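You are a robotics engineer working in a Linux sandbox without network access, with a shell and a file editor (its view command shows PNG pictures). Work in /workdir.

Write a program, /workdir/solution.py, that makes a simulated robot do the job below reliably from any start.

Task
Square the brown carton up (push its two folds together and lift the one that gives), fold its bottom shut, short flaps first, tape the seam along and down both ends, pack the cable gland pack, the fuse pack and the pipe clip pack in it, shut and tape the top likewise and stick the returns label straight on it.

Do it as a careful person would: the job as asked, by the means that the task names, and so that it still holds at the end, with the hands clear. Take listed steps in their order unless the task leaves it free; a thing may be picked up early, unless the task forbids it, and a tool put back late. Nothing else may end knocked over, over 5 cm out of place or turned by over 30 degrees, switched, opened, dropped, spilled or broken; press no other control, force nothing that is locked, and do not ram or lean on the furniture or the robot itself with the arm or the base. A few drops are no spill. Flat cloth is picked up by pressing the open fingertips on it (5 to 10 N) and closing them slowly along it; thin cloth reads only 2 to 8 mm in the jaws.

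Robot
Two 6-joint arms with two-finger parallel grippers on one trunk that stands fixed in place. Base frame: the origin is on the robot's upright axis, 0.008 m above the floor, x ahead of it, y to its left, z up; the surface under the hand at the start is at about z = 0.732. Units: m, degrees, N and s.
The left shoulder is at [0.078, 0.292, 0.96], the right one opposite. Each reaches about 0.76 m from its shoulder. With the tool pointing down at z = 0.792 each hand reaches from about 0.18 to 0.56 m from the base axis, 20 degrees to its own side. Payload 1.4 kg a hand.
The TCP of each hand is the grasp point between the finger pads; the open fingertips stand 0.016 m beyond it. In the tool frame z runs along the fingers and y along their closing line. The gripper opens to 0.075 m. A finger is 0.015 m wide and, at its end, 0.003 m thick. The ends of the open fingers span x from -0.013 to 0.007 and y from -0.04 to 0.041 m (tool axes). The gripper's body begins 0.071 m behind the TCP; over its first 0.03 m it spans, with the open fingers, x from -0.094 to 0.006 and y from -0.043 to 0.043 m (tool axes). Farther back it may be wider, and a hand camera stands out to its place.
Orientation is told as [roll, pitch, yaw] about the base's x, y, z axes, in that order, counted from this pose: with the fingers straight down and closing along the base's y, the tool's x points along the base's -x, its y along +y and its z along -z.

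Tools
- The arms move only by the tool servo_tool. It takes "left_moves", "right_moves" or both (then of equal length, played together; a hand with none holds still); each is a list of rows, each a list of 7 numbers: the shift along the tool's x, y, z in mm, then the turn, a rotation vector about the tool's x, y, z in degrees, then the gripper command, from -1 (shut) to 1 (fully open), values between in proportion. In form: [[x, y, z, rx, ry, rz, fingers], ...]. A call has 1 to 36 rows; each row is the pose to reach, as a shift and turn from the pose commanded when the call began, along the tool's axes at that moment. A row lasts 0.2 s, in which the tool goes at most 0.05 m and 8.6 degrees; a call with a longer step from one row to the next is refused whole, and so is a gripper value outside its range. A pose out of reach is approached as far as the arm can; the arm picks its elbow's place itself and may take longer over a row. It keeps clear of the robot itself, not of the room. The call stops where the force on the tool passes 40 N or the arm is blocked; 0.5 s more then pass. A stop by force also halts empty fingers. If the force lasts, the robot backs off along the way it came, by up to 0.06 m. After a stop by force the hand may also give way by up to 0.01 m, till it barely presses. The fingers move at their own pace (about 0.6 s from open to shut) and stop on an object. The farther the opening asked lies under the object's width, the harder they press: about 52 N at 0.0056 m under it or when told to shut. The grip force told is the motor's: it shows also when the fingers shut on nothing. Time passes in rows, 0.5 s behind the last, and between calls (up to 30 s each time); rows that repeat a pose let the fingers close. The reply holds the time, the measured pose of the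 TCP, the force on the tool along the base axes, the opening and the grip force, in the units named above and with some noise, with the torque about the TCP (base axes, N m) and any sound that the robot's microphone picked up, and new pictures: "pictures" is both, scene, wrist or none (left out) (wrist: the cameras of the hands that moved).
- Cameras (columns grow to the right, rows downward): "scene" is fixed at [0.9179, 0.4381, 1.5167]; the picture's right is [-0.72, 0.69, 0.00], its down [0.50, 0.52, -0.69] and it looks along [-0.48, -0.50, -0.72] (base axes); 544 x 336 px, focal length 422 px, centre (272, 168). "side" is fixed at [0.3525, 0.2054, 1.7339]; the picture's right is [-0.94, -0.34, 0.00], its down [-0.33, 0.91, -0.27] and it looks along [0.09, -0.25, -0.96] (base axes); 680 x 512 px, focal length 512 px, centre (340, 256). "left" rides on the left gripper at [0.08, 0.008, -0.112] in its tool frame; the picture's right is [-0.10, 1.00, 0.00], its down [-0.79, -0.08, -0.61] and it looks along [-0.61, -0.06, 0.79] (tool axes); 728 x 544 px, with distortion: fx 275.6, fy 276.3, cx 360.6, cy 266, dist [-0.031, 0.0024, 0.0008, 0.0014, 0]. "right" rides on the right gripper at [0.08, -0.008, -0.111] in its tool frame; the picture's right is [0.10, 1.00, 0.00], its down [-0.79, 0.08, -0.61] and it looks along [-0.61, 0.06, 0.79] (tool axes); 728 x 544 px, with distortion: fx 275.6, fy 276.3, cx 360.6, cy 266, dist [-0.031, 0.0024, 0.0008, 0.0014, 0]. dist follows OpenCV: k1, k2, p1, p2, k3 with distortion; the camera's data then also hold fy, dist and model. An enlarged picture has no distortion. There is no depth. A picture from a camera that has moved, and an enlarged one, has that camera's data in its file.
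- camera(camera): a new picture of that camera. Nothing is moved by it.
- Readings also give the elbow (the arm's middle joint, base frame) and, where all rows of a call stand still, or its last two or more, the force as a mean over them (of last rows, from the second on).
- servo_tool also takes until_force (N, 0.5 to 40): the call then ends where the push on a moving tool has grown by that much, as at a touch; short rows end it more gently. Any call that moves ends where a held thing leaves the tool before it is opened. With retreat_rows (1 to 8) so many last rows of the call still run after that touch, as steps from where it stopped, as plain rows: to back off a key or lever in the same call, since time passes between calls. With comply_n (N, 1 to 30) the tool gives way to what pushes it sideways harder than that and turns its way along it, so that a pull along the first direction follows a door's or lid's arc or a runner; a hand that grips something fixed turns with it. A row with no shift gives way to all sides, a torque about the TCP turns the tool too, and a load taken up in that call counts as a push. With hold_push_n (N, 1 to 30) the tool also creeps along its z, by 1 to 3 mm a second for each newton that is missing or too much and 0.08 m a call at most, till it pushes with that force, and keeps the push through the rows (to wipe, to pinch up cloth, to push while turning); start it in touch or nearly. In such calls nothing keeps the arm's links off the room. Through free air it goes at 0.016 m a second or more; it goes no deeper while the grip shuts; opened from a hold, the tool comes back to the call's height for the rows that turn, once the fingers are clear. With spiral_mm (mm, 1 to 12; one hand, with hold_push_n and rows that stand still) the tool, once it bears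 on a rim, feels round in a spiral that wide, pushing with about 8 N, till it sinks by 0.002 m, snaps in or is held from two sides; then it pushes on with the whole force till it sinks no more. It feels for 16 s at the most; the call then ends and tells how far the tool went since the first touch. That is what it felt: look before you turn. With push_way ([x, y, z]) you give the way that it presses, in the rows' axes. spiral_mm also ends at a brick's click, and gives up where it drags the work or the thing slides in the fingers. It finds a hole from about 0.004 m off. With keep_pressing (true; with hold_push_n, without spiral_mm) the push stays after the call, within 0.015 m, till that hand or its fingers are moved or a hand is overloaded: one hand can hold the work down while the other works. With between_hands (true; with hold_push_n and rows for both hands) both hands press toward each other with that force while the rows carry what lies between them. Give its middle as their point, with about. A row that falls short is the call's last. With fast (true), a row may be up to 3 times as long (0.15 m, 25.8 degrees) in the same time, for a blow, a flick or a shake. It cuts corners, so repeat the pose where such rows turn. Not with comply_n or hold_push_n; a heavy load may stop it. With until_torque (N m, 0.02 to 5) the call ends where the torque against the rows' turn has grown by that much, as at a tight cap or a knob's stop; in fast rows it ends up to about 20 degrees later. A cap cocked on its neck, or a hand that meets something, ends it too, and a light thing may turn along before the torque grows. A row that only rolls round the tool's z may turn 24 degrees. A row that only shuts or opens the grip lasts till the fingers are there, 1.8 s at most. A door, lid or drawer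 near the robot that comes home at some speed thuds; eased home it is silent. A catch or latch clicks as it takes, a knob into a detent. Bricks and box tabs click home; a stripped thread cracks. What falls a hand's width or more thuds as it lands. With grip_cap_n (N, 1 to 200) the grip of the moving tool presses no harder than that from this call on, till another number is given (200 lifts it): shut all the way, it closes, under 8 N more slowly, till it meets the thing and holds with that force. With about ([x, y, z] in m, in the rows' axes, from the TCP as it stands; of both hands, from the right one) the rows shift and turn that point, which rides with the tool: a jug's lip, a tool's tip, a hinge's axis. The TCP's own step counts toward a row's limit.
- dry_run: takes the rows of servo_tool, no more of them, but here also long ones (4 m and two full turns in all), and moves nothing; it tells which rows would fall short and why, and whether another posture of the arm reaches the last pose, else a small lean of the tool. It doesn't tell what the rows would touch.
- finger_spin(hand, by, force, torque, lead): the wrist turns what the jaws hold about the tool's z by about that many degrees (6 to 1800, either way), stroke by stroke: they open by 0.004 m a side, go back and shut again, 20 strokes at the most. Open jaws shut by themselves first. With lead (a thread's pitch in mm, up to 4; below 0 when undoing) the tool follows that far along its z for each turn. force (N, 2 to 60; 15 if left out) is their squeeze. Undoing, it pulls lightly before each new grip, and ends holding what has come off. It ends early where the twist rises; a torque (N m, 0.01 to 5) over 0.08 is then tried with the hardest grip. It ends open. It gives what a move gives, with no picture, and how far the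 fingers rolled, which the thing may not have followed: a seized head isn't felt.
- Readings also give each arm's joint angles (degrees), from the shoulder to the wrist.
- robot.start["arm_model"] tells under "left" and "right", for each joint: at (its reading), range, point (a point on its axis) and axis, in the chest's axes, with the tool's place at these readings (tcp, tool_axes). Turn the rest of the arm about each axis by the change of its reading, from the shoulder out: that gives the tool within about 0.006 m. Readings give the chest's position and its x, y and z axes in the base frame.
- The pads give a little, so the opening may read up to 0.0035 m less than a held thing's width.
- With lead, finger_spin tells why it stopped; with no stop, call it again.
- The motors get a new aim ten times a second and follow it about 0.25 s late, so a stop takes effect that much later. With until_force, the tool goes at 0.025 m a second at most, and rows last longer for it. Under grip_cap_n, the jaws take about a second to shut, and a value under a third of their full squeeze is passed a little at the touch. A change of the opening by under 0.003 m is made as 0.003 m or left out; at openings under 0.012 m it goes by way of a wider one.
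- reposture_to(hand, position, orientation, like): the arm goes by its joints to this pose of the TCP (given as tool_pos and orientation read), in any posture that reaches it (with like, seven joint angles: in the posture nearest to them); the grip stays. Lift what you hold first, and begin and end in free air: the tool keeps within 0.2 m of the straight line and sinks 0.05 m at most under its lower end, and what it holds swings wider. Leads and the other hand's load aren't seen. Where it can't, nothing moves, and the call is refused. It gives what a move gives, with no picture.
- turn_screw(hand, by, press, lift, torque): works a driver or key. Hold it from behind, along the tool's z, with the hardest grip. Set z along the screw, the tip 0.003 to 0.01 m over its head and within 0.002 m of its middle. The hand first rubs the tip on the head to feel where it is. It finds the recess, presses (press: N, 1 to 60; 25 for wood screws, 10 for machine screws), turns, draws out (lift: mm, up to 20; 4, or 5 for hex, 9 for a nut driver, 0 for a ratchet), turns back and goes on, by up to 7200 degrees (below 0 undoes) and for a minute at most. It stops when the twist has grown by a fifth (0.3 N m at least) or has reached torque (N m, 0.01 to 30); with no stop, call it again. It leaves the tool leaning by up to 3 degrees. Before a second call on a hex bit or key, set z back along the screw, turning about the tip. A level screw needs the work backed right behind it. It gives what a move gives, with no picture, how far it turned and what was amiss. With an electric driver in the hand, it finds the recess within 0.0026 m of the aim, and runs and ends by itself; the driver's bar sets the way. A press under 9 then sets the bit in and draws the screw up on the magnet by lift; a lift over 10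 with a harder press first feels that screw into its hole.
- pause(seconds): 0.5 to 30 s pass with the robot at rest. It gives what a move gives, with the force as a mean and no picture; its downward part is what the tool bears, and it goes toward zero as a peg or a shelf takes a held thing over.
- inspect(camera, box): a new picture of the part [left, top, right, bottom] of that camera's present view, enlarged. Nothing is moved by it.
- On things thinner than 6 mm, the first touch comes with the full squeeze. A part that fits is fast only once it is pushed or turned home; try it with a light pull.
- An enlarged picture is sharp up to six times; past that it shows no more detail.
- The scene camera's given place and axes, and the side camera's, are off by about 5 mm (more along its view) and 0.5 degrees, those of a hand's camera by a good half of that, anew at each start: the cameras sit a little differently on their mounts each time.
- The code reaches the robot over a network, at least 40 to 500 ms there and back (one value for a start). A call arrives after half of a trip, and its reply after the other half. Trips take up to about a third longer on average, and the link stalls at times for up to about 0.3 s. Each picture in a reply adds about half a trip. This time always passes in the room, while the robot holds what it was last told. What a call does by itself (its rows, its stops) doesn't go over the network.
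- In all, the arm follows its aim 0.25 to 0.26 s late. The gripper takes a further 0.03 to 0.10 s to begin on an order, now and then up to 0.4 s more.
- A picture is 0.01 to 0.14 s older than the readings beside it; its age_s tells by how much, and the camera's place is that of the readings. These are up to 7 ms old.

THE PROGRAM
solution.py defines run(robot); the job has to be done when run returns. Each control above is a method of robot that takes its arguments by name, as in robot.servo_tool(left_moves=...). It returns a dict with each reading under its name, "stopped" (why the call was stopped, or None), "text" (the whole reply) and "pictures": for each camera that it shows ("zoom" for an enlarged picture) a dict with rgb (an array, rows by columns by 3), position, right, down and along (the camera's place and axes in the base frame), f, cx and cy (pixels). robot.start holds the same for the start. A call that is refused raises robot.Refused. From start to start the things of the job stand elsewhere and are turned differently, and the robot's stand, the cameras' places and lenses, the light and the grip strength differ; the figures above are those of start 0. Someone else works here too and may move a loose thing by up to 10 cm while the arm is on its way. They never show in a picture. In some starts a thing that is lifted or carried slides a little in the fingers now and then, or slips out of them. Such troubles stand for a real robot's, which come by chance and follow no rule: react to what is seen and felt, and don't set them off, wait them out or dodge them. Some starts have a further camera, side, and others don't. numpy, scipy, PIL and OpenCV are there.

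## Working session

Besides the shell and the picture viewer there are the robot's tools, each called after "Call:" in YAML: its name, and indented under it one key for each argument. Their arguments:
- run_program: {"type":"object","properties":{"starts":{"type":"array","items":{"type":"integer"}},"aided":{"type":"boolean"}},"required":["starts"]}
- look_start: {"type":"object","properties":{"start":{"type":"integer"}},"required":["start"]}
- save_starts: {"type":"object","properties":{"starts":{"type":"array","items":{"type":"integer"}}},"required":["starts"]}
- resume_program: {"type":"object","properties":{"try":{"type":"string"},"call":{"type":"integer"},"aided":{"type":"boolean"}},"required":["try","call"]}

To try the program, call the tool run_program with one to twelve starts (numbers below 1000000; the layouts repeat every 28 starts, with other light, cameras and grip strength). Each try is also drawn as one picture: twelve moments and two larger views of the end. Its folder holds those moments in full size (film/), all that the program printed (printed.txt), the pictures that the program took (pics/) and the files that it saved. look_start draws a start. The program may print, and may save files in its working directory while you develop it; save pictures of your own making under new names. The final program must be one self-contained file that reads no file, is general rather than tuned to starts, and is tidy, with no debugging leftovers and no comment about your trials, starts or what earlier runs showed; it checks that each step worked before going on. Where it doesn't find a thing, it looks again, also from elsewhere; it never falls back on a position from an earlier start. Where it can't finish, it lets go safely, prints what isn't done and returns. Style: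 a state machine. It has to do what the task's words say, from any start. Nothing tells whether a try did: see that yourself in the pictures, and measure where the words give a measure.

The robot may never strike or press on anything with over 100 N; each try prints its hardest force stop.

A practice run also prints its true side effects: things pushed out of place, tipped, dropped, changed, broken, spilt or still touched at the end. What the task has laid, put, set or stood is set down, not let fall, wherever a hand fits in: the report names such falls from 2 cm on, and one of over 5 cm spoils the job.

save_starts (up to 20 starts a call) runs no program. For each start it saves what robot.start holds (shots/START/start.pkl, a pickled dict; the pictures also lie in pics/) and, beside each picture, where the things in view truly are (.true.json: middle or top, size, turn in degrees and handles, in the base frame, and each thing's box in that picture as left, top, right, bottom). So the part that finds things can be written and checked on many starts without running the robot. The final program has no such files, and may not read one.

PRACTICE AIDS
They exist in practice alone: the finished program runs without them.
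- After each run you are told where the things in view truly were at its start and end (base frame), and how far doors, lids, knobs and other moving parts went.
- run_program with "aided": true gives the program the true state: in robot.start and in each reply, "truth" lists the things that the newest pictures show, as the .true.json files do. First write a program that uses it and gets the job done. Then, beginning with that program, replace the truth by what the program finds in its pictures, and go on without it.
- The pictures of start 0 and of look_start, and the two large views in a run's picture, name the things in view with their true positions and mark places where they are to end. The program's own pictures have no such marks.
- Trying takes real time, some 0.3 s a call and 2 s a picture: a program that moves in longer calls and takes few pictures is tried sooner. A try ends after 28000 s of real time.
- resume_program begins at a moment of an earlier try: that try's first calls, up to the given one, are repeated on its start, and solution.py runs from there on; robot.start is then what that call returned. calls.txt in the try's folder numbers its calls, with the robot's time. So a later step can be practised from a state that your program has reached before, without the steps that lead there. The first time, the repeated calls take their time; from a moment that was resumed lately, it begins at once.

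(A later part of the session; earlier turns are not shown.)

Call:
run_program:
  starts: [568,569,570,571,572,573,574,575]

```text
start 568: the program ran to its end; ended at 1134 s after 716 calls; force stops 0; side effects: none; picture: runs/209_start568/film.png
truly, at the start (base frame, m): brown carton middle [0.355, 0.005, 0.741], turned -73.0 degrees; cable gland pack middle [0.27, 0.205, 0.759], turned -87.0 degrees; brown carton inside top [0.313, -0.009, 0.817], turned -73.0 degrees; fuse pack middle [0.366, 0.348, 0.749], turned 54.0 degrees; pipe clip pack middle [0.441, 0.25, 0.758], turned -70.0 degrees; returns label middle [0.556, 0.269, 0.814], turned -81.0 degrees; brown carton left bottom flap middle [0.264, 0.013, 0.747], turned to 0.0 degrees (shut 90.0, open 0.0); brown carton front bottom flap middle [0.27, -0.022, 0.741], turned to 0.0 degrees (shut 90.0, open 0.0); brown carton left wall middle [0.345, 0.038, 0.747], turned to 2.0 degrees (shut 90.0, open 0.0); brown carton back bottom flap middle [0.315, -0.165, 0.75], turned to 0.0 degrees (shut 90.0, open 0.0); brown carton back wall middle [0.4, -0.138, 0.75], turned to 178.0 degrees (shut 90.0, open 0.0); brown carton right bottom flap middle [0.329, -0.197, 0.743], turned to -0.0 degrees (shut 90.0, open 0.0); brown carton left top flap middle [0.426, 0.064, 0.747], turned to 0.0 degrees (shut 90.0, open 0.0); brown carton front top flap middle [0.44, 0.031, 0.741], turned to 0.0 degrees (shut 90.0, open 0.0); brown carton right wall middle [0.41, -0.172, 0.743], turned to 2.0 degrees (shut 90.0, open 0.0); brown carton back top flap middle [0.485, -0.112, 0.75], turned to 0.0 degrees (shut 90.0, open 0.0)
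truly, at the end (base frame, m): brown carton middle [0.488, -0.035, 0.791], turned -42.0 degrees; cable gland pack middle [0.505, -0.096, 0.766], turned -47.0 degrees; brown carton inside top [0.437, -0.092, 0.747], turned -42.0 degrees; fuse pack middle [0.477, -0.127, 0.795], turned -43.0 degrees; pipe clip pack middle [0.451, -0.145, 0.765], turned -44.0 degrees; returns label middle [0.462, -0.066, 0.844], turned -132.0 degrees; brown carton back top flap middle [0.415, -0.124, 0.842], turned to 90.2 degrees (shut 90.0, open 0.0); brown carton back wall middle [0.389, -0.153, 0.791], turned to 92.1 degrees (shut 90.0, open 0.0); brown carton right top flap middle [0.493, -0.144, 0.838], turned to 90.0 degrees (shut 90.0, open 0.0); brown carton left top flap middle [0.385, -0.044, 0.838], turned to 90.0 degrees (shut 90.0, open 0.0); brown carton front top flap middle [0.463, -0.063, 0.842], turned to 90.3 degrees (shut 90.0, open 0.0); brown carton right wall middle [0.522, -0.169, 0.791], turned to 87.9 degrees (shut 90.0, open 0.0); brown carton back bottom flap middle [0.415, -0.124, 0.741], turned to 90.0 degrees (shut 90.0, open 0.0); brown carton left wall middle [0.355, -0.019, 0.791], turned to 87.9 degrees (shut 90.0, open 0.0); label feeder middle [0.582, 0.273, 0.776], turned -81.0 degrees; brown carton left bottom flap middle [0.385, -0.044, 0.744], turned to 89.7 degrees (shut 90.0, open 0.0)
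truly, parts that move: brown carton left bottom flap turns from 90 (shut) to 0 (open) degrees: 0 at the start, 0 to 115.5 on the way, 89.7 at the end; brown carton front bottom flap turns from 90 (shut) to 0 (open) degrees: 0 at the start, -2.8 to 90.3 on the way, 90 at the end; brown carton left wall turns from 90 (shut) to 0 (open) degrees: 2 at the start, 2 to 135 on the way, 87.9 at the end; brown carton back bottom flap turns from 90 (shut) to 0 (open) degrees: 0 at the start, -8.5 to 90.3 on the way, 90 at the end; brown carton back wall turns from 90 (shut) to 0 (open) degrees: 178 at the start, 45 to 178 on the way, 92.1 at the end; brown carton right bottom flap turns from 90 (shut) to 0 (open) degrees: -0 at the start, -0 to 112.9 on the way, 89.7 at the end; brown carton left top flap turns from 90 (shut) to 0 (open) degrees: 0 at the start, 0 to 117.3 on the way, 90 at the end; brown carton front top flap turns from 90 (shut) to 0 (open) degrees: 0 at the start, -8.2 to 90.3 on the way, 90.3 at the end
The job is done.

start 569: the program ran to its end; ended at 1033 s after 697 calls; force stops 0; side effects: none; picture: runs/209_start569/film.png
truly, at the start (base frame, m): brown carton middle [0.472, 0.092, 0.746], turned -62.0 degrees; cable gland pack middle [0.348, 0.263, 0.764], turned 104.0 degrees; brown carton inside top [0.433, 0.071, 0.823], turned -62.0 degrees; fuse pack middle [0.453, 0.469, 0.754], turned -151.0 degrees; pipe clip pack middle [0.34, 0.417, 0.763], turned 29.0 degrees; returns label middle [0.636, 0.27, 0.819], turned -52.0 degrees; brown carton left bottom flap middle [0.381, 0.083, 0.753], turned to 0.0 degrees (shut 90.0, open 0.0); brown carton front bottom flap middle [0.394, 0.05, 0.746], turned to 0.0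 degrees (shut 90.0, open 0.0); brown carton back bottom flap middle [0.466, -0.082, 0.755], turned to 0.0 degrees (shut 90.0, open 0.0); brown carton left wall middle [0.455, 0.123, 0.753], turned to 2.0 degrees (shut 90.0, open 0.0); brown carton back wall middle [0.544, -0.039, 0.755], turned to 178.0 degrees (shut 90.0, open 0.0); brown carton left top flap middle [0.53, 0.164, 0.753], turned to 0.0 degrees (shut 90.0, open 0.0); brown carton front top flap middle [0.55, 0.135, 0.746], turned to 0.0 degrees (shut 90.0, open 0.0); label feeder middle [0.657, 0.286, 0.782], turned -52.0 degrees; brown carton back top flap middle [0.622, 0.003, 0.755], turned to 0.0 degrees (shut 90.0, open 0.0)
truly, at the end (base frame, m): brown carton middle [0.513, -0.015, 0.797], turned -43.0 degrees; cable gland pack middle [0.521, -0.072, 0.771], turned 132.0 degrees; brown carton inside top [0.46, -0.072, 0.752], turned -43.0 degrees; fuse pack middle [0.5, -0.104, 0.801], turned 136.0 degrees; pipe clip pack middle [0.472, -0.125, 0.77], turned -43.0 degrees; returns label middle [0.487, -0.05, 0.849], turned -133.0 degrees; brown carton back top flap middle [0.438, -0.103, 0.847], turned to 90.2 degrees (shut 90.0, open 0.0); brown carton back wall middle [0.412, -0.131, 0.797], turned to 92.1 degrees (shut 90.0, open 0.0); brown carton right top flap middle [0.515, -0.125, 0.843], turned to 90.0 degrees (shut 90.0, open 0.0); brown carton left top flap middle [0.409, -0.022, 0.843], turned to 90.0 degrees (shut 90.0, open 0.0); brown carton front top flap middle [0.486, -0.043, 0.847], turned to 90.3 degrees (shut 90.0, open 0.0); brown carton right wall middle [0.544, -0.15, 0.797], turned to 87.9 degrees (shut 90.0, open 0.0); brown carton back bottom flap middle [0.438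, -0.103, 0.746], turned to 90.0 degrees (shut 90.0, open 0.0); brown carton left wall middle [0.38, 0.003, 0.797], turned to 87.9 degrees (shut 90.0, open 0.0); brown carton left bottom flap middle [0.409, -0.022, 0.75], turned to 89.7 degrees (shut 90.0, open 0.0); brown carton front bottom flap middle [0.486, -0.043, 0.746], turned to 90.0 degrees (shut 90.0, open 0.0)
truly, parts that move: brown carton left bottom flap turns from 90 (shut) to 0 (open) degrees: 0 at the start, 0 to 113.7 on the way, 89.7 at the end; brown carton front bottom flap turns from 90 (shut) to 0 (open) degrees: 0 at the start, -2.5 to 90.3 on the way, 90 at the end; brown carton back bottom flap turns from 90 (shut) to 0 (open) degrees: 0 at the start, -7.2 to 90.3 on the way, 90 at the end; brown carton left wall turns from 90 (shut) to 0 (open) degrees: 2 at the start, 2 to 135 on the way, 87.9 at the end; brown carton back wall turns from 90 (shut) to 0 (open) degrees: 178 at the start, 45 to 178 on the way, 92.1 at the end; brown carton left top flap turns from 90 (shut) to 0 (open) degrees: 0 at the start, 0 to 119.7 on the way, 90 at the end; brown carton front top flap turns from 90 (shut) to 0 (open) degrees: 0 at the start, -9.1 to 90.3 on the way, 90.3 at the end; brown carton back top flap turns from 90 (shut) to 0 (open) degrees: 0 at the start, -0.2 to 90.3 on the way, 90.2 at the end
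The job is done.

start 570: the program ran to its end; ended at 1239 s after 819 calls; force stops 0; side effects: none; picture: runs/209_start570/film.png
truly, at the start (base frame, m): brown carton middle [0.598, -0.157, 0.749], turned -86.0 degrees; cable gland pack middle [0.486, 0.054, 0.767], turned 113.0 degrees; brown carton inside top [0.553, -0.16, 0.825], turned -86.0 degrees; fuse pack middle [0.607, 0.081, 0.757], turned 115.0 degrees; pipe clip pack middle [0.553, 0.281, 0.766], turned 142.0 degrees; returns label middle [0.719, 0.063, 0.822], turned -72.0 degrees; brown carton left bottom flap middle [0.511, -0.127, 0.755], turned to 0.0 degrees (shut 90.0, open 0.0); brown carton front bottom flap middle [0.509, -0.163, 0.749], turned to 0.0 degrees (shut 90.0, open 0.0); brown carton back bottom flap middle [0.519, -0.312, 0.758], turned to 0.0 degrees (shut 90.0, open 0.0); brown carton left wall middle [0.595, -0.122, 0.755], turned to 2.0 degrees (shut 90.0, open 0.0); brown carton right bottom flap middle [0.526, -0.347, 0.751], turned to -0.0 degrees (shut 90.0, open 0.0); brown carton back wall middle [0.608, -0.306, 0.758], turned to 178.0 degrees (shut 90.0, open 0.0); brown carton right wall middle [0.61, -0.341, 0.751], turned to 2.0 degrees (shut 90.0, open 0.0); brown carton left top flap middle [0.68, -0.116, 0.755], turned to 0.0 degrees (shut 90.0, open 0.0); brown carton front top flap middle [0.686, -0.151, 0.749], turned to 0.0 degrees (shut 90.0, open 0.0)
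truly, at the end (base frame, m): brown carton middle [0.557, -0.024, 0.799], turned -39.0 degrees; cable gland pack middle [0.577, -0.084, 0.774], turned 139.0 degrees; brown carton inside top [0.509, -0.084, 0.755], turned -39.0 degrees; fuse pack middle [0.559, -0.123, 0.803], turned 140.0 degrees; pipe clip pack middle [0.533, -0.143, 0.773], turned 139.0 degrees; returns label middle [0.54, -0.061, 0.852], turned -127.0 degrees; brown carton back top flap middle [0.488, -0.117, 0.85], turned to 90.2 degrees (shut 90.0, open 0.0); brown carton back wall middle [0.464, -0.147, 0.799], turned to 92.0 degrees (shut 90.0, open 0.0); brown carton left top flap middle [0.454, -0.038, 0.846], turned to 90.0 degrees (shut 90.0, open 0.0); brown carton right top flap middle [0.567, -0.133, 0.846], turned to 90.0 degrees (shut 90.0, open 0.0); brown carton front top flap middle [0.533, -0.054, 0.85], turned to 90.3 degrees (shut 90.0, open 0.0); brown carton back bottom flap middle [0.488, -0.117, 0.749], turned to 90.0 degrees (shut 90.0, open 0.0); brown carton left wall middle [0.423, -0.015, 0.799], turned to 88.0 degrees (shut 90.0, open 0.0); brown carton right wall middle [0.597, -0.156, 0.799], turned to 88.0 degrees (shut 90.0, open 0.0); brown carton left bottom flap middle [0.454, -0.038, 0.752], turned to 89.7 degrees (shut 90.0, open 0.0); brown carton front bottom flap middle [0.533, -0.054, 0.749], turned to 90.0 degrees (shut 90.0, open 0.0)
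truly, parts that move: brown carton left bottom flap turns from 90 (shut) to 0 (open) degrees: 0 at the start, 0 to 113.6 on the way, 89.7 at the end; brown carton front bottom flap turns from 90 (shut) to 0 (open) degrees: 0 at the start, -2.1 to 90.3 on the way, 90 at the end; brown carton back bottom flap turns from 90 (shut) to 0 (open) degrees: 0 at the start, -8.1 to 90.3 on the way, 90 at the end; brown carton left wall turns from 90 (shut) to 0 (open) degrees: 2 at the start, 2 to 135 on the way, 88 at the end; brown carton right bottom flap turns from 90 (shut) to 0 (open) degrees: -0 at the start, -0 to 123.8 on the way, 89.7 at the end; brown carton back wall turns from 90 (shut) to 0 (open) degrees: 178 at the start, 45 to 178 on the way, 92 at the end; brown carton right wall turns from 90 (shut) to 0 (open) degrees: 2 at the start, 2 to 135 on the way, 88 at the end; brown carton left top flap turns from 90 (shut) to 0 (open) degrees: 0 at the start, 0 to 116.6 on the way, 90 at the end
finish_tape: the tape has torn on the way
The job is done.

start 571: the program ran to its end; ended at 956 s after 726 calls; force stops 0; side effects: none; picture: runs/209_start571/film.png
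truly, at the start (base frame, m): brown carton middle [0.489, -0.015, 0.742], turned -92.0 degrees; cable gland pack middle [0.418, 0.203, 0.76], turned 3.0 degrees; brown carton inside top [0.444, -0.014, 0.818], turned -92.0 degrees; fuse pack middle [0.545, 0.378, 0.75], turned -25.0 degrees; pipe clip pack middle [0.405, 0.321, 0.759], turned 40.0 degrees; returns label middle [0.631, 0.227, 0.815], turned -91.0 degrees; brown carton front bottom flap middle [0.4, -0.013, 0.742], turned to 0.0 degrees (shut 90.0, open 0.0); brown carton back bottom flap middle [0.395, -0.162, 0.751], turned to 0.0 degrees (shut 90.0, open 0.0); brown carton left bottom flap middle [0.405, 0.022, 0.748], turned to 0.0 degrees (shut 90.0, open 0.0); brown carton back wall middle [0.484, -0.165, 0.751], turned to 178.0 degrees (shut 90.0, open 0.0); brown carton left wall middle [0.49, 0.02, 0.748], turned to 2.0 degrees (shut 90.0, open 0.0); brown carton left top flap middle [0.575, 0.017, 0.748], turned to 0.0 degrees (shut 90.0, open 0.0); brown carton front top flap middle [0.578, -0.018, 0.742], turned to 0.0 degrees (shut 90.0, open 0.0); brown carton back top flap middle [0.573, -0.168, 0.751], turned to 0.0 degrees (shut 90.0, open 0.0); label feeder middle [0.657, 0.227, 0.777], turned -91.0 degrees
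truly, at the end (base frame, m): brown carton middle [0.497, -0.042, 0.792], turned -41.0 degrees; cable gland pack middle [0.507, -0.102, 0.767], turned -46.0 degrees; brown carton inside top [0.447, -0.1, 0.748], turned -41.0 degrees; fuse pack middle [0.488, -0.137, 0.796], turned -42.0 degrees; pipe clip pack middle [0.463, -0.155, 0.766], turned -42.0 degrees; returns label middle [0.472, -0.074, 0.846], turned -130.0 degrees; brown carton back top flap middle [0.425, -0.133, 0.843], turned to 90.2 degrees (shut 90.0, open 0.0); brown carton back wall middle [0.4, -0.162, 0.792], turned to 92.0 degrees (shut 90.0, open 0.0); brown carton right top flap middle [0.503, -0.151, 0.839], turned to 90.0 degrees (shut 90.0, open 0.0); brown carton left top flap middle [0.394, -0.053, 0.839], turned to 90.0 degrees (shut 90.0, open 0.0); brown carton front top flap middle [0.472, -0.071, 0.843], turned to 90.3 degrees (shut 90.0, open 0.0); brown carton right wall middle [0.533, -0.176, 0.792], turned to 88.0 degrees (shut 90.0, open 0.0); brown carton back bottom flap middle [0.425, -0.133, 0.742], turned to 90.0 degrees (shut 90.0, open 0.0); blue tape gun middle [0.483, -0.44, 0.769], turned 5.0 degrees; brown carton left wall middle [0.364, -0.029, 0.792], turned to 88.0 degrees (shut 90.0, open 0.0); brown carton left bottom flap middle [0.394, -0.053, 0.745], turned to 89.7 degrees (shut 90.0, open 0.0)
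truly, parts that move: brown carton front bottom flap turns from 90 (shut) to 0 (open) degrees: 0 at the start, -1.6 to 90.3 on the way, 90 at the end; brown carton back bottom flap turns from 90 (shut) to 0 (open) degrees: 0 at the start, -8.7 to 90.3 on the way, 90 at the end; brown carton left bottom flap turns from 90 (shut) to 0 (open) degrees: 0 at the start, 0 to 114.7 on the way, 89.7 at the end; brown carton back wall turns from 90 (shut) to 0 (open) degrees: 178 at the start, 45 to 178 on the way, 92 at the end; brown carton left wall turns from 90 (shut) to 0 (open) degrees: 2 at the start, 2 to 135 on the way, 88 at the end; brown carton left top flap turns from 90 (shut) to 0 (open) degrees: 0 at the start, 0 to 118 on the way, 90 at the end; brown carton front top flap turns from 90 (shut) to 0 (open) degrees: 0 at the start, -8.7 to 90.3 on the way, 90.3 at the end; brown carton back top flap turns from 90 (shut) to 0 (open) degrees: 0 at the start, -0.9 to 90.3 on the way, 90.2 at the end
stow_pack: the pipe clip pack does not go down into the carton
The job is done.

start 572: the program ran to its end; ended at 1176 s after 713 calls; force stops 0; side effects: none; picture: runs/209_start572/film.png
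truly, at the start (base frame, m): brown carton middle [0.357, -0.014, 0.743], turned -67.0 degrees; cable gland pack middle [0.298, 0.248, 0.761], turned 95.0 degrees; brown carton inside top [0.316, -0.031, 0.82], turned -67.0 degrees; fuse pack middle [0.416, 0.208, 0.751], turned -52.0 degrees; pipe clip pack middle [0.425, 0.462, 0.76], turned -160.0 degrees; returns label middle [0.526, 0.287, 0.817], turned -100.0 degrees; brown carton left bottom flap middle [0.265, -0.015, 0.75], turned to 0.0 degrees (shut 90.0, open 0.0); brown carton front bottom flap middle [0.275, -0.049, 0.743], turned to 0.0 degrees (shut 90.0, open 0.0); brown carton left wall middle [0.343, 0.018, 0.75], turned to 2.0 degrees (shut 90.0, open 0.0); brown carton left top flap middle [0.422, 0.051, 0.75], turned to 0.0 degrees (shut 90.0, open 0.0); brown carton back bottom flap middle [0.333, -0.187, 0.752], turned to 0.0 degrees (shut 90.0, open 0.0); brown carton front top flap middle [0.439, 0.02, 0.743], turned to 0.0 degrees (shut 90.0, open 0.0); brown carton back wall middle [0.415, -0.153, 0.752], turned to 178.0 degrees (shut 90.0, open 0.0); brown carton back top flap middle [0.497, -0.118, 0.752], turned to 0.0 degrees (shut 90.0, open 0.0); label feeder middle [0.552, 0.283, 0.779], turned -100.0 degrees
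truly, at the end (base frame, m): brown carton middle [0.48, -0.035, 0.794], turned -43.0 degrees; cable gland pack middle [0.488, -0.092, 0.769], turned 132.0 degrees; brown carton inside top [0.428, -0.092, 0.749], turned -43.0 degrees; fuse pack middle [0.463, -0.127, 0.798], turned -45.0 degrees; pipe clip pack middle [0.44, -0.147, 0.768], turned 140.0 degrees; returns label middle [0.45, -0.072, 0.846], turned -134.0 degrees; brown carton back top flap middle [0.405, -0.123, 0.844], turned to 90.2 degrees (shut 90.0, open 0.0); brown carton back wall middle [0.379, -0.151, 0.794], turned to 92.1 degrees (shut 90.0, open 0.0); brown carton right top flap middle [0.483, -0.145, 0.841], turned to 90.0 degrees (shut 90.0, open 0.0); brown carton left top flap middle [0.377, -0.042, 0.841], turned to 90.0 degrees (shut 90.0, open 0.0); brown carton front top flap middle [0.454, -0.063, 0.844], turned to 90.3 degrees (shut 90.0, open 0.0); brown carton right wall middle [0.512, -0.17, 0.794], turned to 87.9 degrees (shut 90.0, open 0.0); brown carton back bottom flap middle [0.405, -0.123, 0.743], turned to 90.0 degrees (shut 90.0, open 0.0); label feeder middle [0.552, 0.283, 0.779], turned -100.0 degrees; brown carton left wall middle [0.348, -0.017, 0.794], turned to 87.9 degrees (shut 90.0, open 0.0); brown carton left bottom flap middle [0.377, -0.042, 0.747], turned to 89.7 degrees (shut 90.0, open 0.0)
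truly, parts that move: brown carton left bottom flap turns from 90 (shut) to 0 (open) degrees: 0 at the start, 0 to 112.8 on the way, 89.7 at the end; brown carton front bottom flap turns from 90 (shut) to 0 (open) degrees: 0 at the start, -2.8 to 90.3 on the way, 90 at the end; brown carton left wall turns from 90 (shut) to 0 (open) degrees: 2 at the start, 2 to 135 on the way, 87.9 at the end; brown carton left top flap turns from 90 (shut) to 0 (open) degrees: 0 at the start, 0 to 119.2 on the way, 90 at the end; brown carton back bottom flap turns from 90 (shut) to 0 (open) degrees: 0 at the start, -8.2 to 90.3 on the way, 90 at the end; brown carton front top flap turns from 90 (shut) to 0 (open) degrees: 0 at the start, -7.7 to 90.3 on the way, 90.3 at the end; brown carton back wall turns from 90 (shut) to 0 (open) degrees: 178 at the start, 45 to 178 on the way, 92.1 at the end; brown carton back top flap turns from 90 (shut) to 0 (open) degrees: 0 at the start, -0.2 to 90.3 on the way, 90.2 at the end
The job is done.

start 573: the program ran to its end; ended at 1037 s after 760 calls; force stops 1, the hardest at 40 N; side effects: none; picture: runs/209_start573/film.png
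truly, at the start (base frame, m): brown carton middle [0.429, -0.075, 0.732], turned -61.0 degrees; cable gland pack middle [0.307, 0.175, 0.75], turned 91.0 degrees; brown carton inside top [0.39, -0.096, 0.809], turned -61.0 degrees; fuse pack middle [0.428, 0.125, 0.74], turned -146.0 degrees; pipe clip pack middle [0.431, 0.262, 0.749], turned -95.0 degrees; returns label middle [0.575, 0.196, 0.805], turned -78.0 degrees; brown carton left bottom flap middle [0.338, -0.085, 0.739], turned to 0.0 degrees (shut 90.0, open 0.0); brown carton front bottom flap middle [0.352, -0.118, 0.732], turned to 0.0 degrees (shut 90.0, open 0.0); brown carton left wall middle [0.412, -0.044, 0.739], turned to 2.0 degrees (shut 90.0, open 0.0); brown carton left top flap middle [0.487, -0.003, 0.739], turned to 0.0 degrees (shut 90.0, open 0.0); brown carton back bottom flap middle [0.424, -0.249, 0.741], turned to 0.0 degrees (shut 90.0, open 0.0); label feeder middle [0.601, 0.201, 0.768], turned -78.0 degrees; brown carton back wall middle [0.502, -0.206, 0.741], turned to 178.0 degrees (shut 90.0, open 0.0); brown carton right bottom flap middle [0.445, -0.278, 0.735], turned to -0.0 degrees (shut 90.0, open 0.0); brown carton front top flap middle [0.507, -0.032, 0.732], turned to 0.0 degrees (shut 90.0, open 0.0); brown carton right wall middle [0.519, -0.237, 0.735], turned to 2.0 degrees (shut 90.0, open 0.0)
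truly, at the end (base frame, m): brown carton middle [0.493, -0.03, 0.783], turned -43.0 degrees; cable gland pack middle [0.502, -0.086, 0.757], turned 133.0 degrees; brown carton inside top [0.44, -0.086, 0.738], turned -43.0 degrees; fuse pack middle [0.477, -0.118, 0.787], turned 135.0 degrees; pipe clip pack middle [0.455, -0.141, 0.756], turned -44.0 degrees; returns label middle [0.465, -0.063, 0.835], turned -134.0 degrees; brown carton back top flap middle [0.418, -0.118, 0.833], turned to 90.2 degrees (shut 90.0, open 0.0); brown carton back wall middle [0.391, -0.145, 0.783], turned to 92.1 degrees (shut 90.0, open 0.0); brown carton right top flap middle [0.495, -0.139, 0.829], turned to 90.0 degrees (shut 90.0, open 0.0); brown carton left top flap middle [0.389, -0.036, 0.829], turned to 90.0 degrees (shut 90.0, open 0.0); brown carton front top flap middle [0.467, -0.058, 0.833], turned to 90.3 degrees (shut 90.0, open 0.0); brown carton right wall middle [0.524, -0.164, 0.783], turned to 87.9 degrees (shut 90.0, open 0.0); brown carton back bottom flap middle [0.418, -0.118, 0.732], turned to 90.0 degrees (shut 90.0, open 0.0); brown carton left wall middle [0.36, -0.011, 0.783], turned to 87.9 degrees (shut 90.0, open 0.0); brown carton left bottom flap middle [0.389, -0.036, 0.736], turned to 89.7 degrees (shut 90.0, open 0.0); label feeder middle [0.601, 0.201, 0.768], turned -78.0 degrees
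truly, parts that move: brown carton left bottom flap turns from 90 (shut) to 0 (open) degrees: 0 at the start, 0 to 112.8 on the way, 89.7 at the end; brown carton front bottom flap turns from 90 (shut) to 0 (open) degrees: 0 at the start, -2 to 90.3 on the way, 90 at the end; brown carton left wall turns from 90 (shut) to 0 (open) degrees: 2 at the start, 2 to 135 on the way, 87.9 at the end; brown carton left top flap turns from 90 (shut) to 0 (open) degrees: 0 at the start, 0 to 116.2 on the way, 90 at the end; brown carton back bottom flap turns from 90 (shut) to 0 (open) degrees: 0 at the start, -7.3 to 90.3 on the way, 90 at the end; brown carton back wall turns from 90 (shut) to 0 (open) degrees: 178 at the start, 45 to 178 on the way, 92.1 at the end; brown carton right bottom flap turns from 90 (shut) to 0 (open) degrees: -0 at the start, -0 to 113.7 on the way, 89.7 at the end; brown carton front top flap turns from 90 (shut) to 0 (open) degrees: 0 at the start, -8.9 to 90.3 on the way, 90.3 at the end
square: an arm has been stopped
The job is done.

start 574: the program ran to its end; ended at 1134 s after 815 calls; force stops 0; side effects: none; picture: runs/209_start574/film.png
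truly, at the start (base frame, m): brown carton middle [0.34, -0.118, 0.746], turned -127.0 degrees; cable gland pack middle [0.54, -0.007, 0.764], turned 113.0 degrees; brown carton inside top [0.304, -0.09, 0.823], turned -127.0 degrees; fuse pack middle [0.593, 0.152, 0.754], turned -82.0 degrees; pipe clip pack middle [0.444, 0.069, 0.763], turned -176.0 degrees; returns label middle [0.705, 0.039, 0.819], turned -143.0 degrees; brown carton back top flap middle [0.319, -0.291, 0.755], turned to 0.0 degrees (shut 90.0, open 0.0); brown carton back wall middle [0.249, -0.237, 0.755], turned to 178.0 degrees (shut 90.0, open 0.0); brown carton front top flap middle [0.41, -0.172, 0.746], turned to 0.0 degrees (shut 90.0, open 0.0); brown carton left top flap middle [0.429, -0.141, 0.753], turned to 0.0 degrees (shut 90.0, open 0.0); brown carton left wall middle [0.361, -0.09, 0.753], turned to 2.0 degrees (shut 90.0, open 0.0); brown carton left bottom flap middle [0.294, -0.038, 0.753], turned to 0.0 degrees (shut 90.0, open 0.0); brown carton back bottom flap middle [0.178, -0.182, 0.755], turned to 0.0 degrees (shut 90.0, open 0.0); brown carton front bottom flap middle [0.269, -0.064, 0.746], turned to 0.0 degrees (shut 90.0, open 0.0); leaflet middle [0.566, -0.35, 0.877], turned -141.0 degrees; blue tape gun middle [0.111, -0.52, 0.773], turned -19.0 degrees
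truly, at the end (base frame, m): brown carton middle [0.491, -0.02, 0.797], turned -43.0 degrees; cable gland pack middle [0.502, -0.08, 0.771], turned 134.0 degrees; brown carton inside top [0.438, -0.075, 0.752], turned -43.0 degrees; fuse pack middle [0.477, -0.111, 0.801], turned -45.0 degrees; pipe clip pack middle [0.452, -0.131, 0.77], turned 137.0 degrees; returns label middle [0.458, -0.053, 0.849], turned -132.0 degrees; brown carton back top flap middle [0.415, -0.107, 0.847], turned to 90.2 degrees (shut 90.0, open 0.0); brown carton back wall middle [0.389, -0.135, 0.797], turned to 92.1 degrees (shut 90.0, open 0.0); brown carton right top flap middle [0.493, -0.129, 0.843], turned to 90.0 degrees (shut 90.0, open 0.0); leaflet middle [0.566, -0.35, 0.877], turned -141.0 degrees; brown carton left top flap middle [0.387, -0.025, 0.843], turned to 90.0 degrees (shut 90.0, open 0.0); brown carton front top flap middle [0.465, -0.047, 0.847], turned to 90.3 degrees (shut 90.0, open 0.0); brown carton right wall middle [0.521, -0.154, 0.797], turned to 87.9 degrees (shut 90.0, open 0.0); brown carton back bottom flap middle [0.415, -0.107, 0.746], turned to 90.0 degrees (shut 90.0, open 0.0); brown carton left wall middle [0.359, 0.0, 0.797], turned to 87.9 degrees (shut 90.0, open 0.0); blue tape gun middle [0.113, -0.52, 0.773], turned -19.0 degrees
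truly, parts that move: brown carton back top flap turns from 90 (shut) to 0 (open) degrees: 0 at the start, -0.5 to 90.3 on the way, 90.2 at the end; brown carton back wall turns from 90 (shut) to 0 (open) degrees: 178 at the start, 45 to 178 on the way, 92.1 at the end; brown carton front top flap turns from 90 (shut) to 0 (open) degrees: 0 at the start, -8.9 to 90.3 on the way, 90.3 at the end; brown carton left top flap turns from 90 (shut) to 0 (open) degrees: 0 at the start, 0 to 111.2 on the way, 90 at the end; brown carton left wall turns from 90 (shut) to 0 (open) degrees: 2 at the start, 2 to 135 on the way, 87.9 at the end; brown carton left bottom flap turns from 90 (shut) to 0 (open) degrees: 0 at the start, 0 to 113 on the way, 89.7 at the end; brown carton back bottom flap turns from 90 (shut) to 0 (open) degrees: 0 at the start, -13.8 to 90.3 on the way, 90 at the end; brown carton front bottom flap turns from 90 (shut) to 0 (open) degrees: 0 at the start, -1.5 to 90.3 on the way, 90 at the end
arrange: the left arm cannot reach
square: a finger has slipped off its fold
The job is done.

start 575: the program ran to its end; ended at 1124 s after 807 calls; force stops 0; side effects: none; picture: runs/209_start575/film.png
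truly, at the start (base frame, m): brown carton middle [0.357, -0.135, 0.751], turned -136.0 degrees; cable gland pack middle [0.362, 0.109, 0.769], turned 141.0 degrees; brown carton inside top [0.326, -0.103, 0.828], turned -136.0 degrees; fuse pack middle [0.441, 0.184, 0.759], turned -152.0 degrees; pipe clip pack middle [0.579, 0.113, 0.768], turned -135.0 degrees; returns label middle [0.625, 0.006, 0.824], turned -108.0 degrees; brown carton back wall middle [0.249, -0.24, 0.76], turned to 178.0 degrees (shut 90.0, open 0.0); brown carton left wall middle [0.382, -0.111, 0.757], turned to 2.0 degrees (shut 90.0, open 0.0); brown carton front bottom flap middle [0.295, -0.072, 0.751], turned to 0.0 degrees (shut 90.0, open 0.0); brown carton back bottom flap middle [0.187, -0.176, 0.76], turned to 0.0 degrees (shut 90.0, open 0.0); brown carton left bottom flap middle [0.323, -0.05, 0.757], turned to 0.0 degrees (shut 90.0, open 0.0); brown carton front top flap middle [0.418, -0.199, 0.751], turned to 0.0 degrees (shut 90.0, open 0.0); brown carton left top flap middle [0.441, -0.172, 0.757], turned to 0.0 degrees (shut 90.0, open 0.0); brown carton back top flap middle [0.311, -0.304, 0.76], turned to 0.0 degrees (shut 90.0, open 0.0); leaflet middle [0.569, -0.358, 0.882], turned -135.0 degrees; label feeder middle [0.649, -0.002, 0.787], turned -108.0 degrees
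truly, at the end (base frame, m): brown carton middle [0.467, -0.042, 0.802], turned -43.0 degrees; cable gland pack middle [0.47, -0.1, 0.776], turned 131.0 degrees; brown carton inside top [0.415, -0.098, 0.757], turned -43.0 degrees; fuse pack middle [0.453, -0.135, 0.806], turned 135.0 degrees; pipe clip pack middle [0.433, -0.158, 0.775], turned -40.0 degrees; returns label middle [0.444, -0.073, 0.854], turned -133.0 degrees; brown carton back top flap middle [0.392, -0.129, 0.852], turned to 90.2 degrees (shut 90.0, open 0.0); brown carton back wall middle [0.366, -0.157, 0.802], turned to 91.9 degrees (shut 90.0, open 0.0); brown carton right top flap middle [0.47, -0.151, 0.848], turned to 90.0 degrees (shut 90.0, open 0.0); brown carton left top flap middle [0.364, -0.049, 0.848], turned to 90.0 degrees (shut 90.0, open 0.0); brown carton front top flap middle [0.441, -0.07, 0.852], turned to 90.3 degrees (shut 90.0, open 0.0); brown carton right wall middle [0.499, -0.176, 0.802], turned to 88.1 degrees (shut 90.0, open 0.0); leaflet middle [0.569, -0.358, 0.882], turned -135.0 degrees; brown carton back bottom flap middle [0.392, -0.129, 0.751], turned to 90.0 degrees (shut 90.0, open 0.0); brown carton left wall middle [0.335, -0.023, 0.802], turned to 88.1 degrees (shut 90.0, open 0.0); brown carton left bottom flap middle [0.364, -0.049, 0.755], turned to 89.7 degrees (shut 90.0, open 0.0)
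truly, parts that move: brown carton back wall turns from 90 (shut) to 0 (open) degrees: 178 at the start, 45 to 178 on the way, 91.9 at the end; brown carton left wall turns from 90 (shut) to 0 (open) degrees: 2 at the start, 2 to 135 on the way, 88.1 at the end; brown carton front bottom flap turns from 90 (shut) to 0 (open) degrees: 0 at the start, -1.5 to 90.3 on the way, 90 at the end; brown carton back bottom flap turns from 90 (shut) to 0 (open) degrees: 0 at the start, -13.8 to 90.3 on the way, 90 at the end; brown carton left bottom flap turns from 90 (shut) to 0 (open) degrees: 0 at the start, 0 to 116.3 on the way, 89.7 at the end; brown carton front top flap turns from 90 (shut) to 0 (open) degrees: 0 at the start, -8.7 to 90.3 on the way, 90.3 at the end; brown carton left top flap turns from 90 (shut) to 0 (open) degrees: 0 at the start, 0 to 115.1 on the way, 90 at the end; brown carton back top flap turns from 90 (shut) to 0 (open) degrees: 0 at the start, -0.5 to 90.3 on the way, 90.2 at the end
square: a finger has slipped off its fold
take_pack: the left arm has no room
The job is done.
```

Call:
run_program:
  starts: [576,577,578]

```text
start 576: the program ran to its end; ended at 1209 s after 841 calls; force stops 0; side effects: none; picture: runs/210_start576/film.png
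truly, at the start (base frame, m): cable gland pack middle [0.361, 0.223, 0.756], turned -94.0 degrees; brown carton inside top [0.463, -0.13, 0.814], turned -111.0 degrees; fuse pack middle [0.491, 0.052, 0.746], turned -177.0 degrees; pipe clip pack middle [0.499, 0.215, 0.755], turned 175.0 degrees; returns label middle [0.615, 0.075, 0.811], turned -99.0 degrees; brown carton front bottom flap middle [0.422, -0.114, 0.738], turned to 0.0 degrees (shut 90.0, open 0.0); brown carton left bottom flap middle [0.438, -0.083, 0.744], turned to 0.0 degrees (shut 90.0, open 0.0); brown carton back bottom flap middle [0.368, -0.254, 0.747], turned to 0.0 degrees (shut 90.0, open 0.0); brown carton right bottom flap middle [0.359, -0.288, 0.74], turned to -0.0 degrees (shut 90.0, open 0.0); brown carton left wall middle [0.517, -0.113, 0.744], turned to 2.0 degrees (shut 90.0, open 0.0); brown carton back wall middle [0.451, -0.286, 0.747], turned to 178.0 degrees (shut 90.0, open 0.0); brown carton left top flap middle [0.597, -0.144, 0.744], turned to 0.0 degrees (shut 90.0, open 0.0); brown carton front top flap middle [0.588, -0.178, 0.738], turned to 0.0 degrees (shut 90.0, open 0.0); brown carton back top flap middle [0.534, -0.318, 0.747], turned to 0.0 degrees (shut 90.0, open 0.0); label feeder middle [0.641, 0.071, 0.773], turned -99.0 degrees
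truly, at the end (base frame, m): brown carton middle [0.296, -0.032, 0.788], turned -11.0 degrees; cable gland pack middle [0.332, -0.08, 0.763], turned -11.0 degrees; brown carton inside top [0.281, -0.108, 0.744], turned -11.0 degrees; fuse pack middle [0.335, -0.118, 0.792], turned 169.0 degrees; pipe clip pack middle [0.317, -0.148, 0.762], turned 170.0 degrees; returns label middle [0.615, 0.075, 0.811], turned -99.0 degrees; brown carton back top flap middle [0.278, -0.146, 0.839], turned to 90.3 degrees (shut 90.0, open 0.0); brown carton right top flap middle [0.355, -0.124, 0.835], turned to 90.0 degrees (shut 90.0, open 0.0); brown carton back wall middle [0.271, -0.184, 0.788], turned to 92.1 degrees (shut 90.0, open 0.0); blue tape gun middle [0.42, -0.208, 0.785], turned 82.0 degrees; brown carton left top flap middle [0.211, -0.092, 0.835], turned to 90.0 degrees (shut 90.0, open 0.0); brown carton front top flap middle [0.288, -0.07, 0.839], turned to 90.3 degrees (shut 90.0, open 0.0); brown carton right wall middle [0.393, -0.13, 0.788], turned to 87.9 degrees (shut 90.0, open 0.0); brown carton back bottom flap middle [0.278, -0.146, 0.738], turned to 90.0 degrees (shut 90.0, open 0.0); brown carton left wall middle [0.174, -0.086, 0.788], turned to 87.9 degrees (shut 90.0, open 0.0); brown carton left bottom flap middle [0.211, -0.092, 0.741], turned to 89.7 degrees (shut 90.0, open 0.0)
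truly, parts that move: brown carton front bottom flap turns from 90 (shut) to 0 (open) degrees: 0 at the start, -3.6 to 90.3 on the way, 90 at the end; brown carton left bottom flap turns from 90 (shut) to 0 (open) degrees: 0 at the start, 0 to 115.8 on the way, 89.7 at the end; brown carton back bottom flap turns from 90 (shut) to 0 (open) degrees: 0 at the start, -8.8 to 90.3 on the way, 90 at the end; brown carton right bottom flap turns from 90 (shut) to 0 (open) degrees: -0 at the start, -0 to 114.2 on the way, 89.8 at the end; brown carton left wall turns from 90 (shut) to 0 (open) degrees: 2 at the start, 2 to 135 on the way, 87.9 at the end; brown carton back wall turns from 90 (shut) to 0 (open) degrees: 178 at the start, 45 to 178 on the way, 92.1 at the end; brown carton left top flap turns from 90 (shut) to 0 (open) degrees: 0 at the start, 0 to 114.6 on the way, 90 at the end; brown carton front top flap turns from 90 (shut) to 0 (open) degrees: 0 at the start, -7.8 to 90.3 on the way, 90.3 at the end
return_gun: an arm has been stopped
recover: the tape gun is out of reach
recover: an arm has been stopped
recover: the tape gun is not to be seen
Not done: put the tape gun back, stick the label on straight.

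start 577: the program ran to its end; ended at 1313 s after 795 calls; force stops 0; side effects: none; picture: runs/210_start577/film.png
truly, at the start (base frame, m): brown carton middle [0.468, 0.028, 0.735], turned -73.0 degrees; cable gland pack middle [0.383, 0.209, 0.753], turned 0.0 degrees; brown carton inside top [0.425, 0.015, 0.812], turned -73.0 degrees; fuse pack middle [0.486, 0.23, 0.743], turned -74.0 degrees; pipe clip pack middle [0.488, 0.44, 0.752], turned -58.0 degrees; returns label middle [0.614, 0.271, 0.808], turned -113.0 degrees; brown carton left bottom flap middle [0.376, 0.037, 0.742], turned to 0.0 degrees (shut 90.0, open 0.0); brown carton front bottom flap middle [0.383, 0.002, 0.735], turned to 0.0 degrees (shut 90.0, open 0.0); brown carton back bottom flap middle [0.427, -0.141, 0.744], turned to 0.0 degrees (shut 90.0, open 0.0); brown carton left wall middle [0.457, 0.062, 0.742], turned to 2.0 degrees (shut 90.0, open 0.0); brown carton back wall middle [0.512, -0.115, 0.744], turned to 178.0 degrees (shut 90.0, open 0.0); brown carton left top flap middle [0.538, 0.087, 0.742], turned to 0.0 degrees (shut 90.0, open 0.0); brown carton front top flap middle [0.552, 0.055, 0.735], turned to 0.0 degrees (shut 90.0, open 0.0); brown carton back top flap middle [0.597, -0.089, 0.744], turned to 0.0 degrees (shut 90.0, open 0.0); label feeder middle [0.638, 0.261, 0.771], turned -113.0 degrees
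truly, at the end (base frame, m): brown carton middle [0.348, 0.297, 0.786], turned 11.0 degrees; cable gland pack middle [0.405, 0.26, 0.76], turned 7.0 degrees; brown carton inside top [0.363, 0.221, 0.741], turned 11.0 degrees; fuse pack middle [0.43, 0.195, 0.788], turned 18.0 degrees; pipe clip pack middle [0.434, 0.188, 0.759], turned 15.0 degrees; returns label middle [0.614, 0.271, 0.808], turned -113.0 degrees; brown carton front top flap middle [0.355, 0.259, 0.836], turned to 90.2 degrees (shut 90.0, open 0.0); brown carton left top flap middle [0.293, 0.208, 0.832], turned to 89.9 degrees (shut 90.0, open 0.0); brown carton back top flap middle [0.376, 0.185, 0.836], turned to 90.2 degrees (shut 90.0, open 0.0); brown carton right top flap middle [0.438, 0.235, 0.832], turned to 89.9 degrees (shut 90.0, open 0.0); brown carton left wall middle [0.256, 0.199, 0.786], turned to 88.0 degrees (shut 90.0, open 0.0); brown carton back wall middle [0.383, 0.147, 0.786], turned to 92.0 degrees (shut 90.0, open 0.0); brown carton front bottom flap middle [0.355, 0.259, 0.735], turned to 90.0 degrees (shut 90.0, open 0.0); brown carton left bottom flap middle [0.293, 0.208, 0.739], turned to 89.7 degrees (shut 90.0, open 0.0); brown carton right wall middle [0.475, 0.244, 0.786], turned to 88.0 degrees (shut 90.0, open 0.0); brown carton back bottom flap middle [0.376, 0.185, 0.735], turned to 90.0 degrees (shut 90.0, open 0.0)
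truly, parts that move: brown carton left bottom flap turns from 90 (shut) to 0 (open) degrees: 0 at the start, 0 to 110.9 on the way, 89.7 at the end; brown carton front bottom flap turns from 90 (shut) to 0 (open) degrees: 0 at the start, -5.3 to 90.3 on the way, 90 at the end; brown carton back bottom flap turns from 90 (shut) to 0 (open) degrees: 0 at the start, -7.8 to 90.3 on the way, 90 at the end; brown carton left wall turns from 90 (shut) to 0 (open) degrees: 2 at the start, 2 to 135 on the way, 88 at the end; brown carton back wall turns from 90 (shut) to 0 (open) degrees: 178 at the start, 45 to 178 on the way, 92 at the end; brown carton left top flap turns from 90 (shut) to 0 (open) degrees: 0 at the start, 0 to 115.7 on the way, 89.9 at the end; brown carton front top flap turns from 90 (shut) to 0 (open) degrees: 0 at the start, -9.5 to 90.3 on the way, 90.2 at the end; brown carton back top flap turns from 90 (shut) to 0 (open) degrees: 0 at the start, -0.1 to 90.3 on the way, 90.2 at the end
finish_tape: the tape has not parted
take_gun: the carton is not as it should be
take_gun: the carton is not as it should be
take_gun: the carton is not as it should be
take_gun: the carton is not as it should be
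take_gun: the carton is not as it should be
take_gun: the carton is not as it should be
take_gun: the carton is not as it should be
take_gun: the carton is not as it should be
Not done: tape the top, put the tape gun back, stick the label on straight.

start 578: the program ran to its end; ended at 1090 s after 710 calls; force stops 0; side effects: none; picture: runs/210_start578/film.png
truly, at the start (base frame, m): brown carton middle [0.478, -0.11, 0.75], turned -102.0 degrees; cable gland pack middle [0.405, 0.27, 0.768], turned -130.0 degrees; brown carton inside top [0.434, -0.101, 0.827], turned -102.0 degrees; fuse pack middle [0.537, 0.034, 0.758], turned 172.0 degrees; pipe clip pack middle [0.553, 0.306, 0.767], turned -66.0 degrees; returns label middle [0.634, 0.128, 0.823], turned -102.0 degrees; brown carton back bottom flap middle [0.361, -0.24, 0.759], turned to 0.0 degrees (shut 90.0, open 0.0); brown carton front bottom flap middle [0.391, -0.093, 0.75], turned to 0.0 degrees (shut 90.0, open 0.0); brown carton left bottom flap middle [0.402, -0.059, 0.756], turned to 0.0 degrees (shut 90.0, open 0.0); brown carton back wall middle [0.448, -0.257, 0.759], turned to 178.0 degrees (shut 90.0, open 0.0); brown carton left wall middle [0.485, -0.076, 0.756], turned to 2.0 degrees (shut 90.0, open 0.0); brown carton back top flap middle [0.535, -0.275, 0.759], turned to 0.0 degrees (shut 90.0, open 0.0); brown carton front top flap middle [0.565, -0.128, 0.75], turned to 0.0 degrees (shut 90.0, open 0.0); brown carton left top flap middle [0.568, -0.093, 0.756], turned to 0.0 degrees (shut 90.0, open 0.0); label feeder middle [0.659, 0.123, 0.786], turned -102.0 degrees
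truly, at the end (base frame, m): brown carton middle [0.493, -0.028, 0.8], turned -42.0 degrees; cable gland pack middle [0.504, -0.091, 0.775], turned 133.0 degrees; brown carton inside top [0.442, -0.086, 0.756], turned -42.0 degrees; fuse pack middle [0.48, -0.119, 0.805], turned 136.0 degrees; pipe clip pack middle [0.453, -0.139, 0.774], turned -42.0 degrees; returns label middle [0.47, -0.06, 0.853], turned -132.0 degrees; brown carton back top flap middle [0.42, -0.118, 0.851], turned to 90.2 degrees (shut 90.0, open 0.0); brown carton back wall middle [0.394, -0.146, 0.8], turned to 92.0 degrees (shut 90.0, open 0.0); brown carton right top flap middle [0.498, -0.137, 0.847], turned to 90.0 degrees (shut 90.0, open 0.0); brown carton left top flap middle [0.39, -0.037, 0.847], turned to 90.0 degrees (shut 90.0, open 0.0); brown carton front top flap middle [0.468, -0.057, 0.851], turned to 90.3 degrees (shut 90.0, open 0.0); brown carton right wall middle [0.527, -0.162, 0.8], turned to 88.0 degrees (shut 90.0, open 0.0); brown carton back bottom flap middle [0.42, -0.118, 0.75], turned to 90.0 degrees (shut 90.0, open 0.0); brown carton left wall middle [0.36, -0.013, 0.8], turned to 88.0 degrees (shut 90.0, open 0.0); blue tape gun middle [0.402, -0.546, 0.777], turned -3.0 degrees; brown carton left bottom flap middle [0.39, -0.037, 0.754], turned to 89.7 degrees (shut 90.0, open 0.0)
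truly, parts that move: brown carton back bottom flap turns from 90 (shut) to 0 (open) degrees: 0 at the start, -8.5 to 90.3 on the way, 90 at the end; brown carton front bottom flap turns from 90 (shut) to 0 (open) degrees: 0 at the start, -2.1 to 90.3 on the way, 90 at the end; brown carton left bottom flap turns from 90 (shut) to 0 (open) degrees: 0 at the start, 0 to 112.9 on the way, 89.7 at the end; brown carton back wall turns from 90 (shut) to 0 (open) degrees: 178 at the start, 45 to 178 on the way, 92 at the end; brown carton left wall turns from 90 (shut) to 0 (open) degrees: 2 at the start, 2 to 135 on the way, 88 at the end; brown carton back top flap turns from 90 (shut) to 0 (open) degrees: 0 at the start, -0.5 to 90.3 on the way, 90.2 at the end; brown carton front top flap turns from 90 (shut) to 0 (open) degrees: 0 at the start, -9.3 to 90.3 on the way, 90.3 at the end; brown carton left top flap turns from 90 (shut) to 0 (open) degrees: 0 at the start, 0 to 115.2 on the way, 90 at the end
The job is done.
```

```bash
cd /workdir && grep -n "def finish_tape" -A 42 job3.py
```

```text
101:    def finish_tape(self):
102-        """Tapes the rest of the seam and down the left end, and draws the gun away until the tape parts."""
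103-        body, (left, right), gun, B = self.body, self.body.arms, self.room.gun, self.locate()
104-        self.stick([(x, ON_TOP) for x in SEAM[3:]], -18, -Z)
105-        self.roll([(-0.103, ON_TOP)], -18, 3, -Z)
106-        self.roll([(-0.108, ON_TOP)], -18, 1.5, -Z)
107-        self.roll([(-0.114, 0.07)], -12)
108-        self.roll([(-0.126, 0.069)], -4)
109-        self.roll([(-0.133, 0.06), (-0.133, 0.042)], 5)
110-        steady, force = plan_steady(body.arms, gun, B, self.room.around(), 0.008 * self.setbacks['finish_tape'])
111-        body.travel(left, backed(steady, 0.03), self.obstacles(), 0)
112-        body.go(left, [steady, Way(steady, -force / 2 * Z), Way(steady, -force * Z)], speed=0.04)
113-        begun = self.roll([(-ON_WALL, LEG[2])], 5, 2, X)
114-        self.stick([(-ON_WALL, z) for z in LEG[1 if begun else 2::-1]], 5, X)
115-        self.roll([(-ON_WALL, LEG[0]), (-0.135, LEG[0])], 5)
116-        self.withdraw(left)
117-        self.roll([(-0.15, LEG[0])], 5)
118-        body.go(right, plan_cut(right, gun, B, self.obstacles(), left).poses[-1], speed=0.04)
119-        if 'snap' not in body.heard:
120-            raise Setback('the tape has not parted')
121-        if self.torn and self.setbacks['finish_tape'] < 2:
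122-            raise Setback('the tape has torn on the way')
123-        self.done.add('tape the ' + self.carton.upper_end())
124-        return self.park_gun
125-
126-    def park_gun(self):
127-        if self.room.gun.held is not None:
128-            self.put(self.right, self.room.gun, self.park)
129-        return self.return_gun if self.carton.upper_end() == 'top' else self.turn_over
130-
131-    def return_gun(self):
132-        gun = self.room.gun
133-        self.put(self.right, gun, self.fetch(self.right, gun, lambda: plan_return(self.right, gun, self.home, self.obstacles(gun))))
134-        distance, angle = apart(*(T @ pose(gun.middle) for T in (gun.T, self.home)))
135-        if distance > 0.04 or angle > 25:
136-            return self.return_gun
137-        self.done.add('put the tape gun back')
138-        return self.take_label
```

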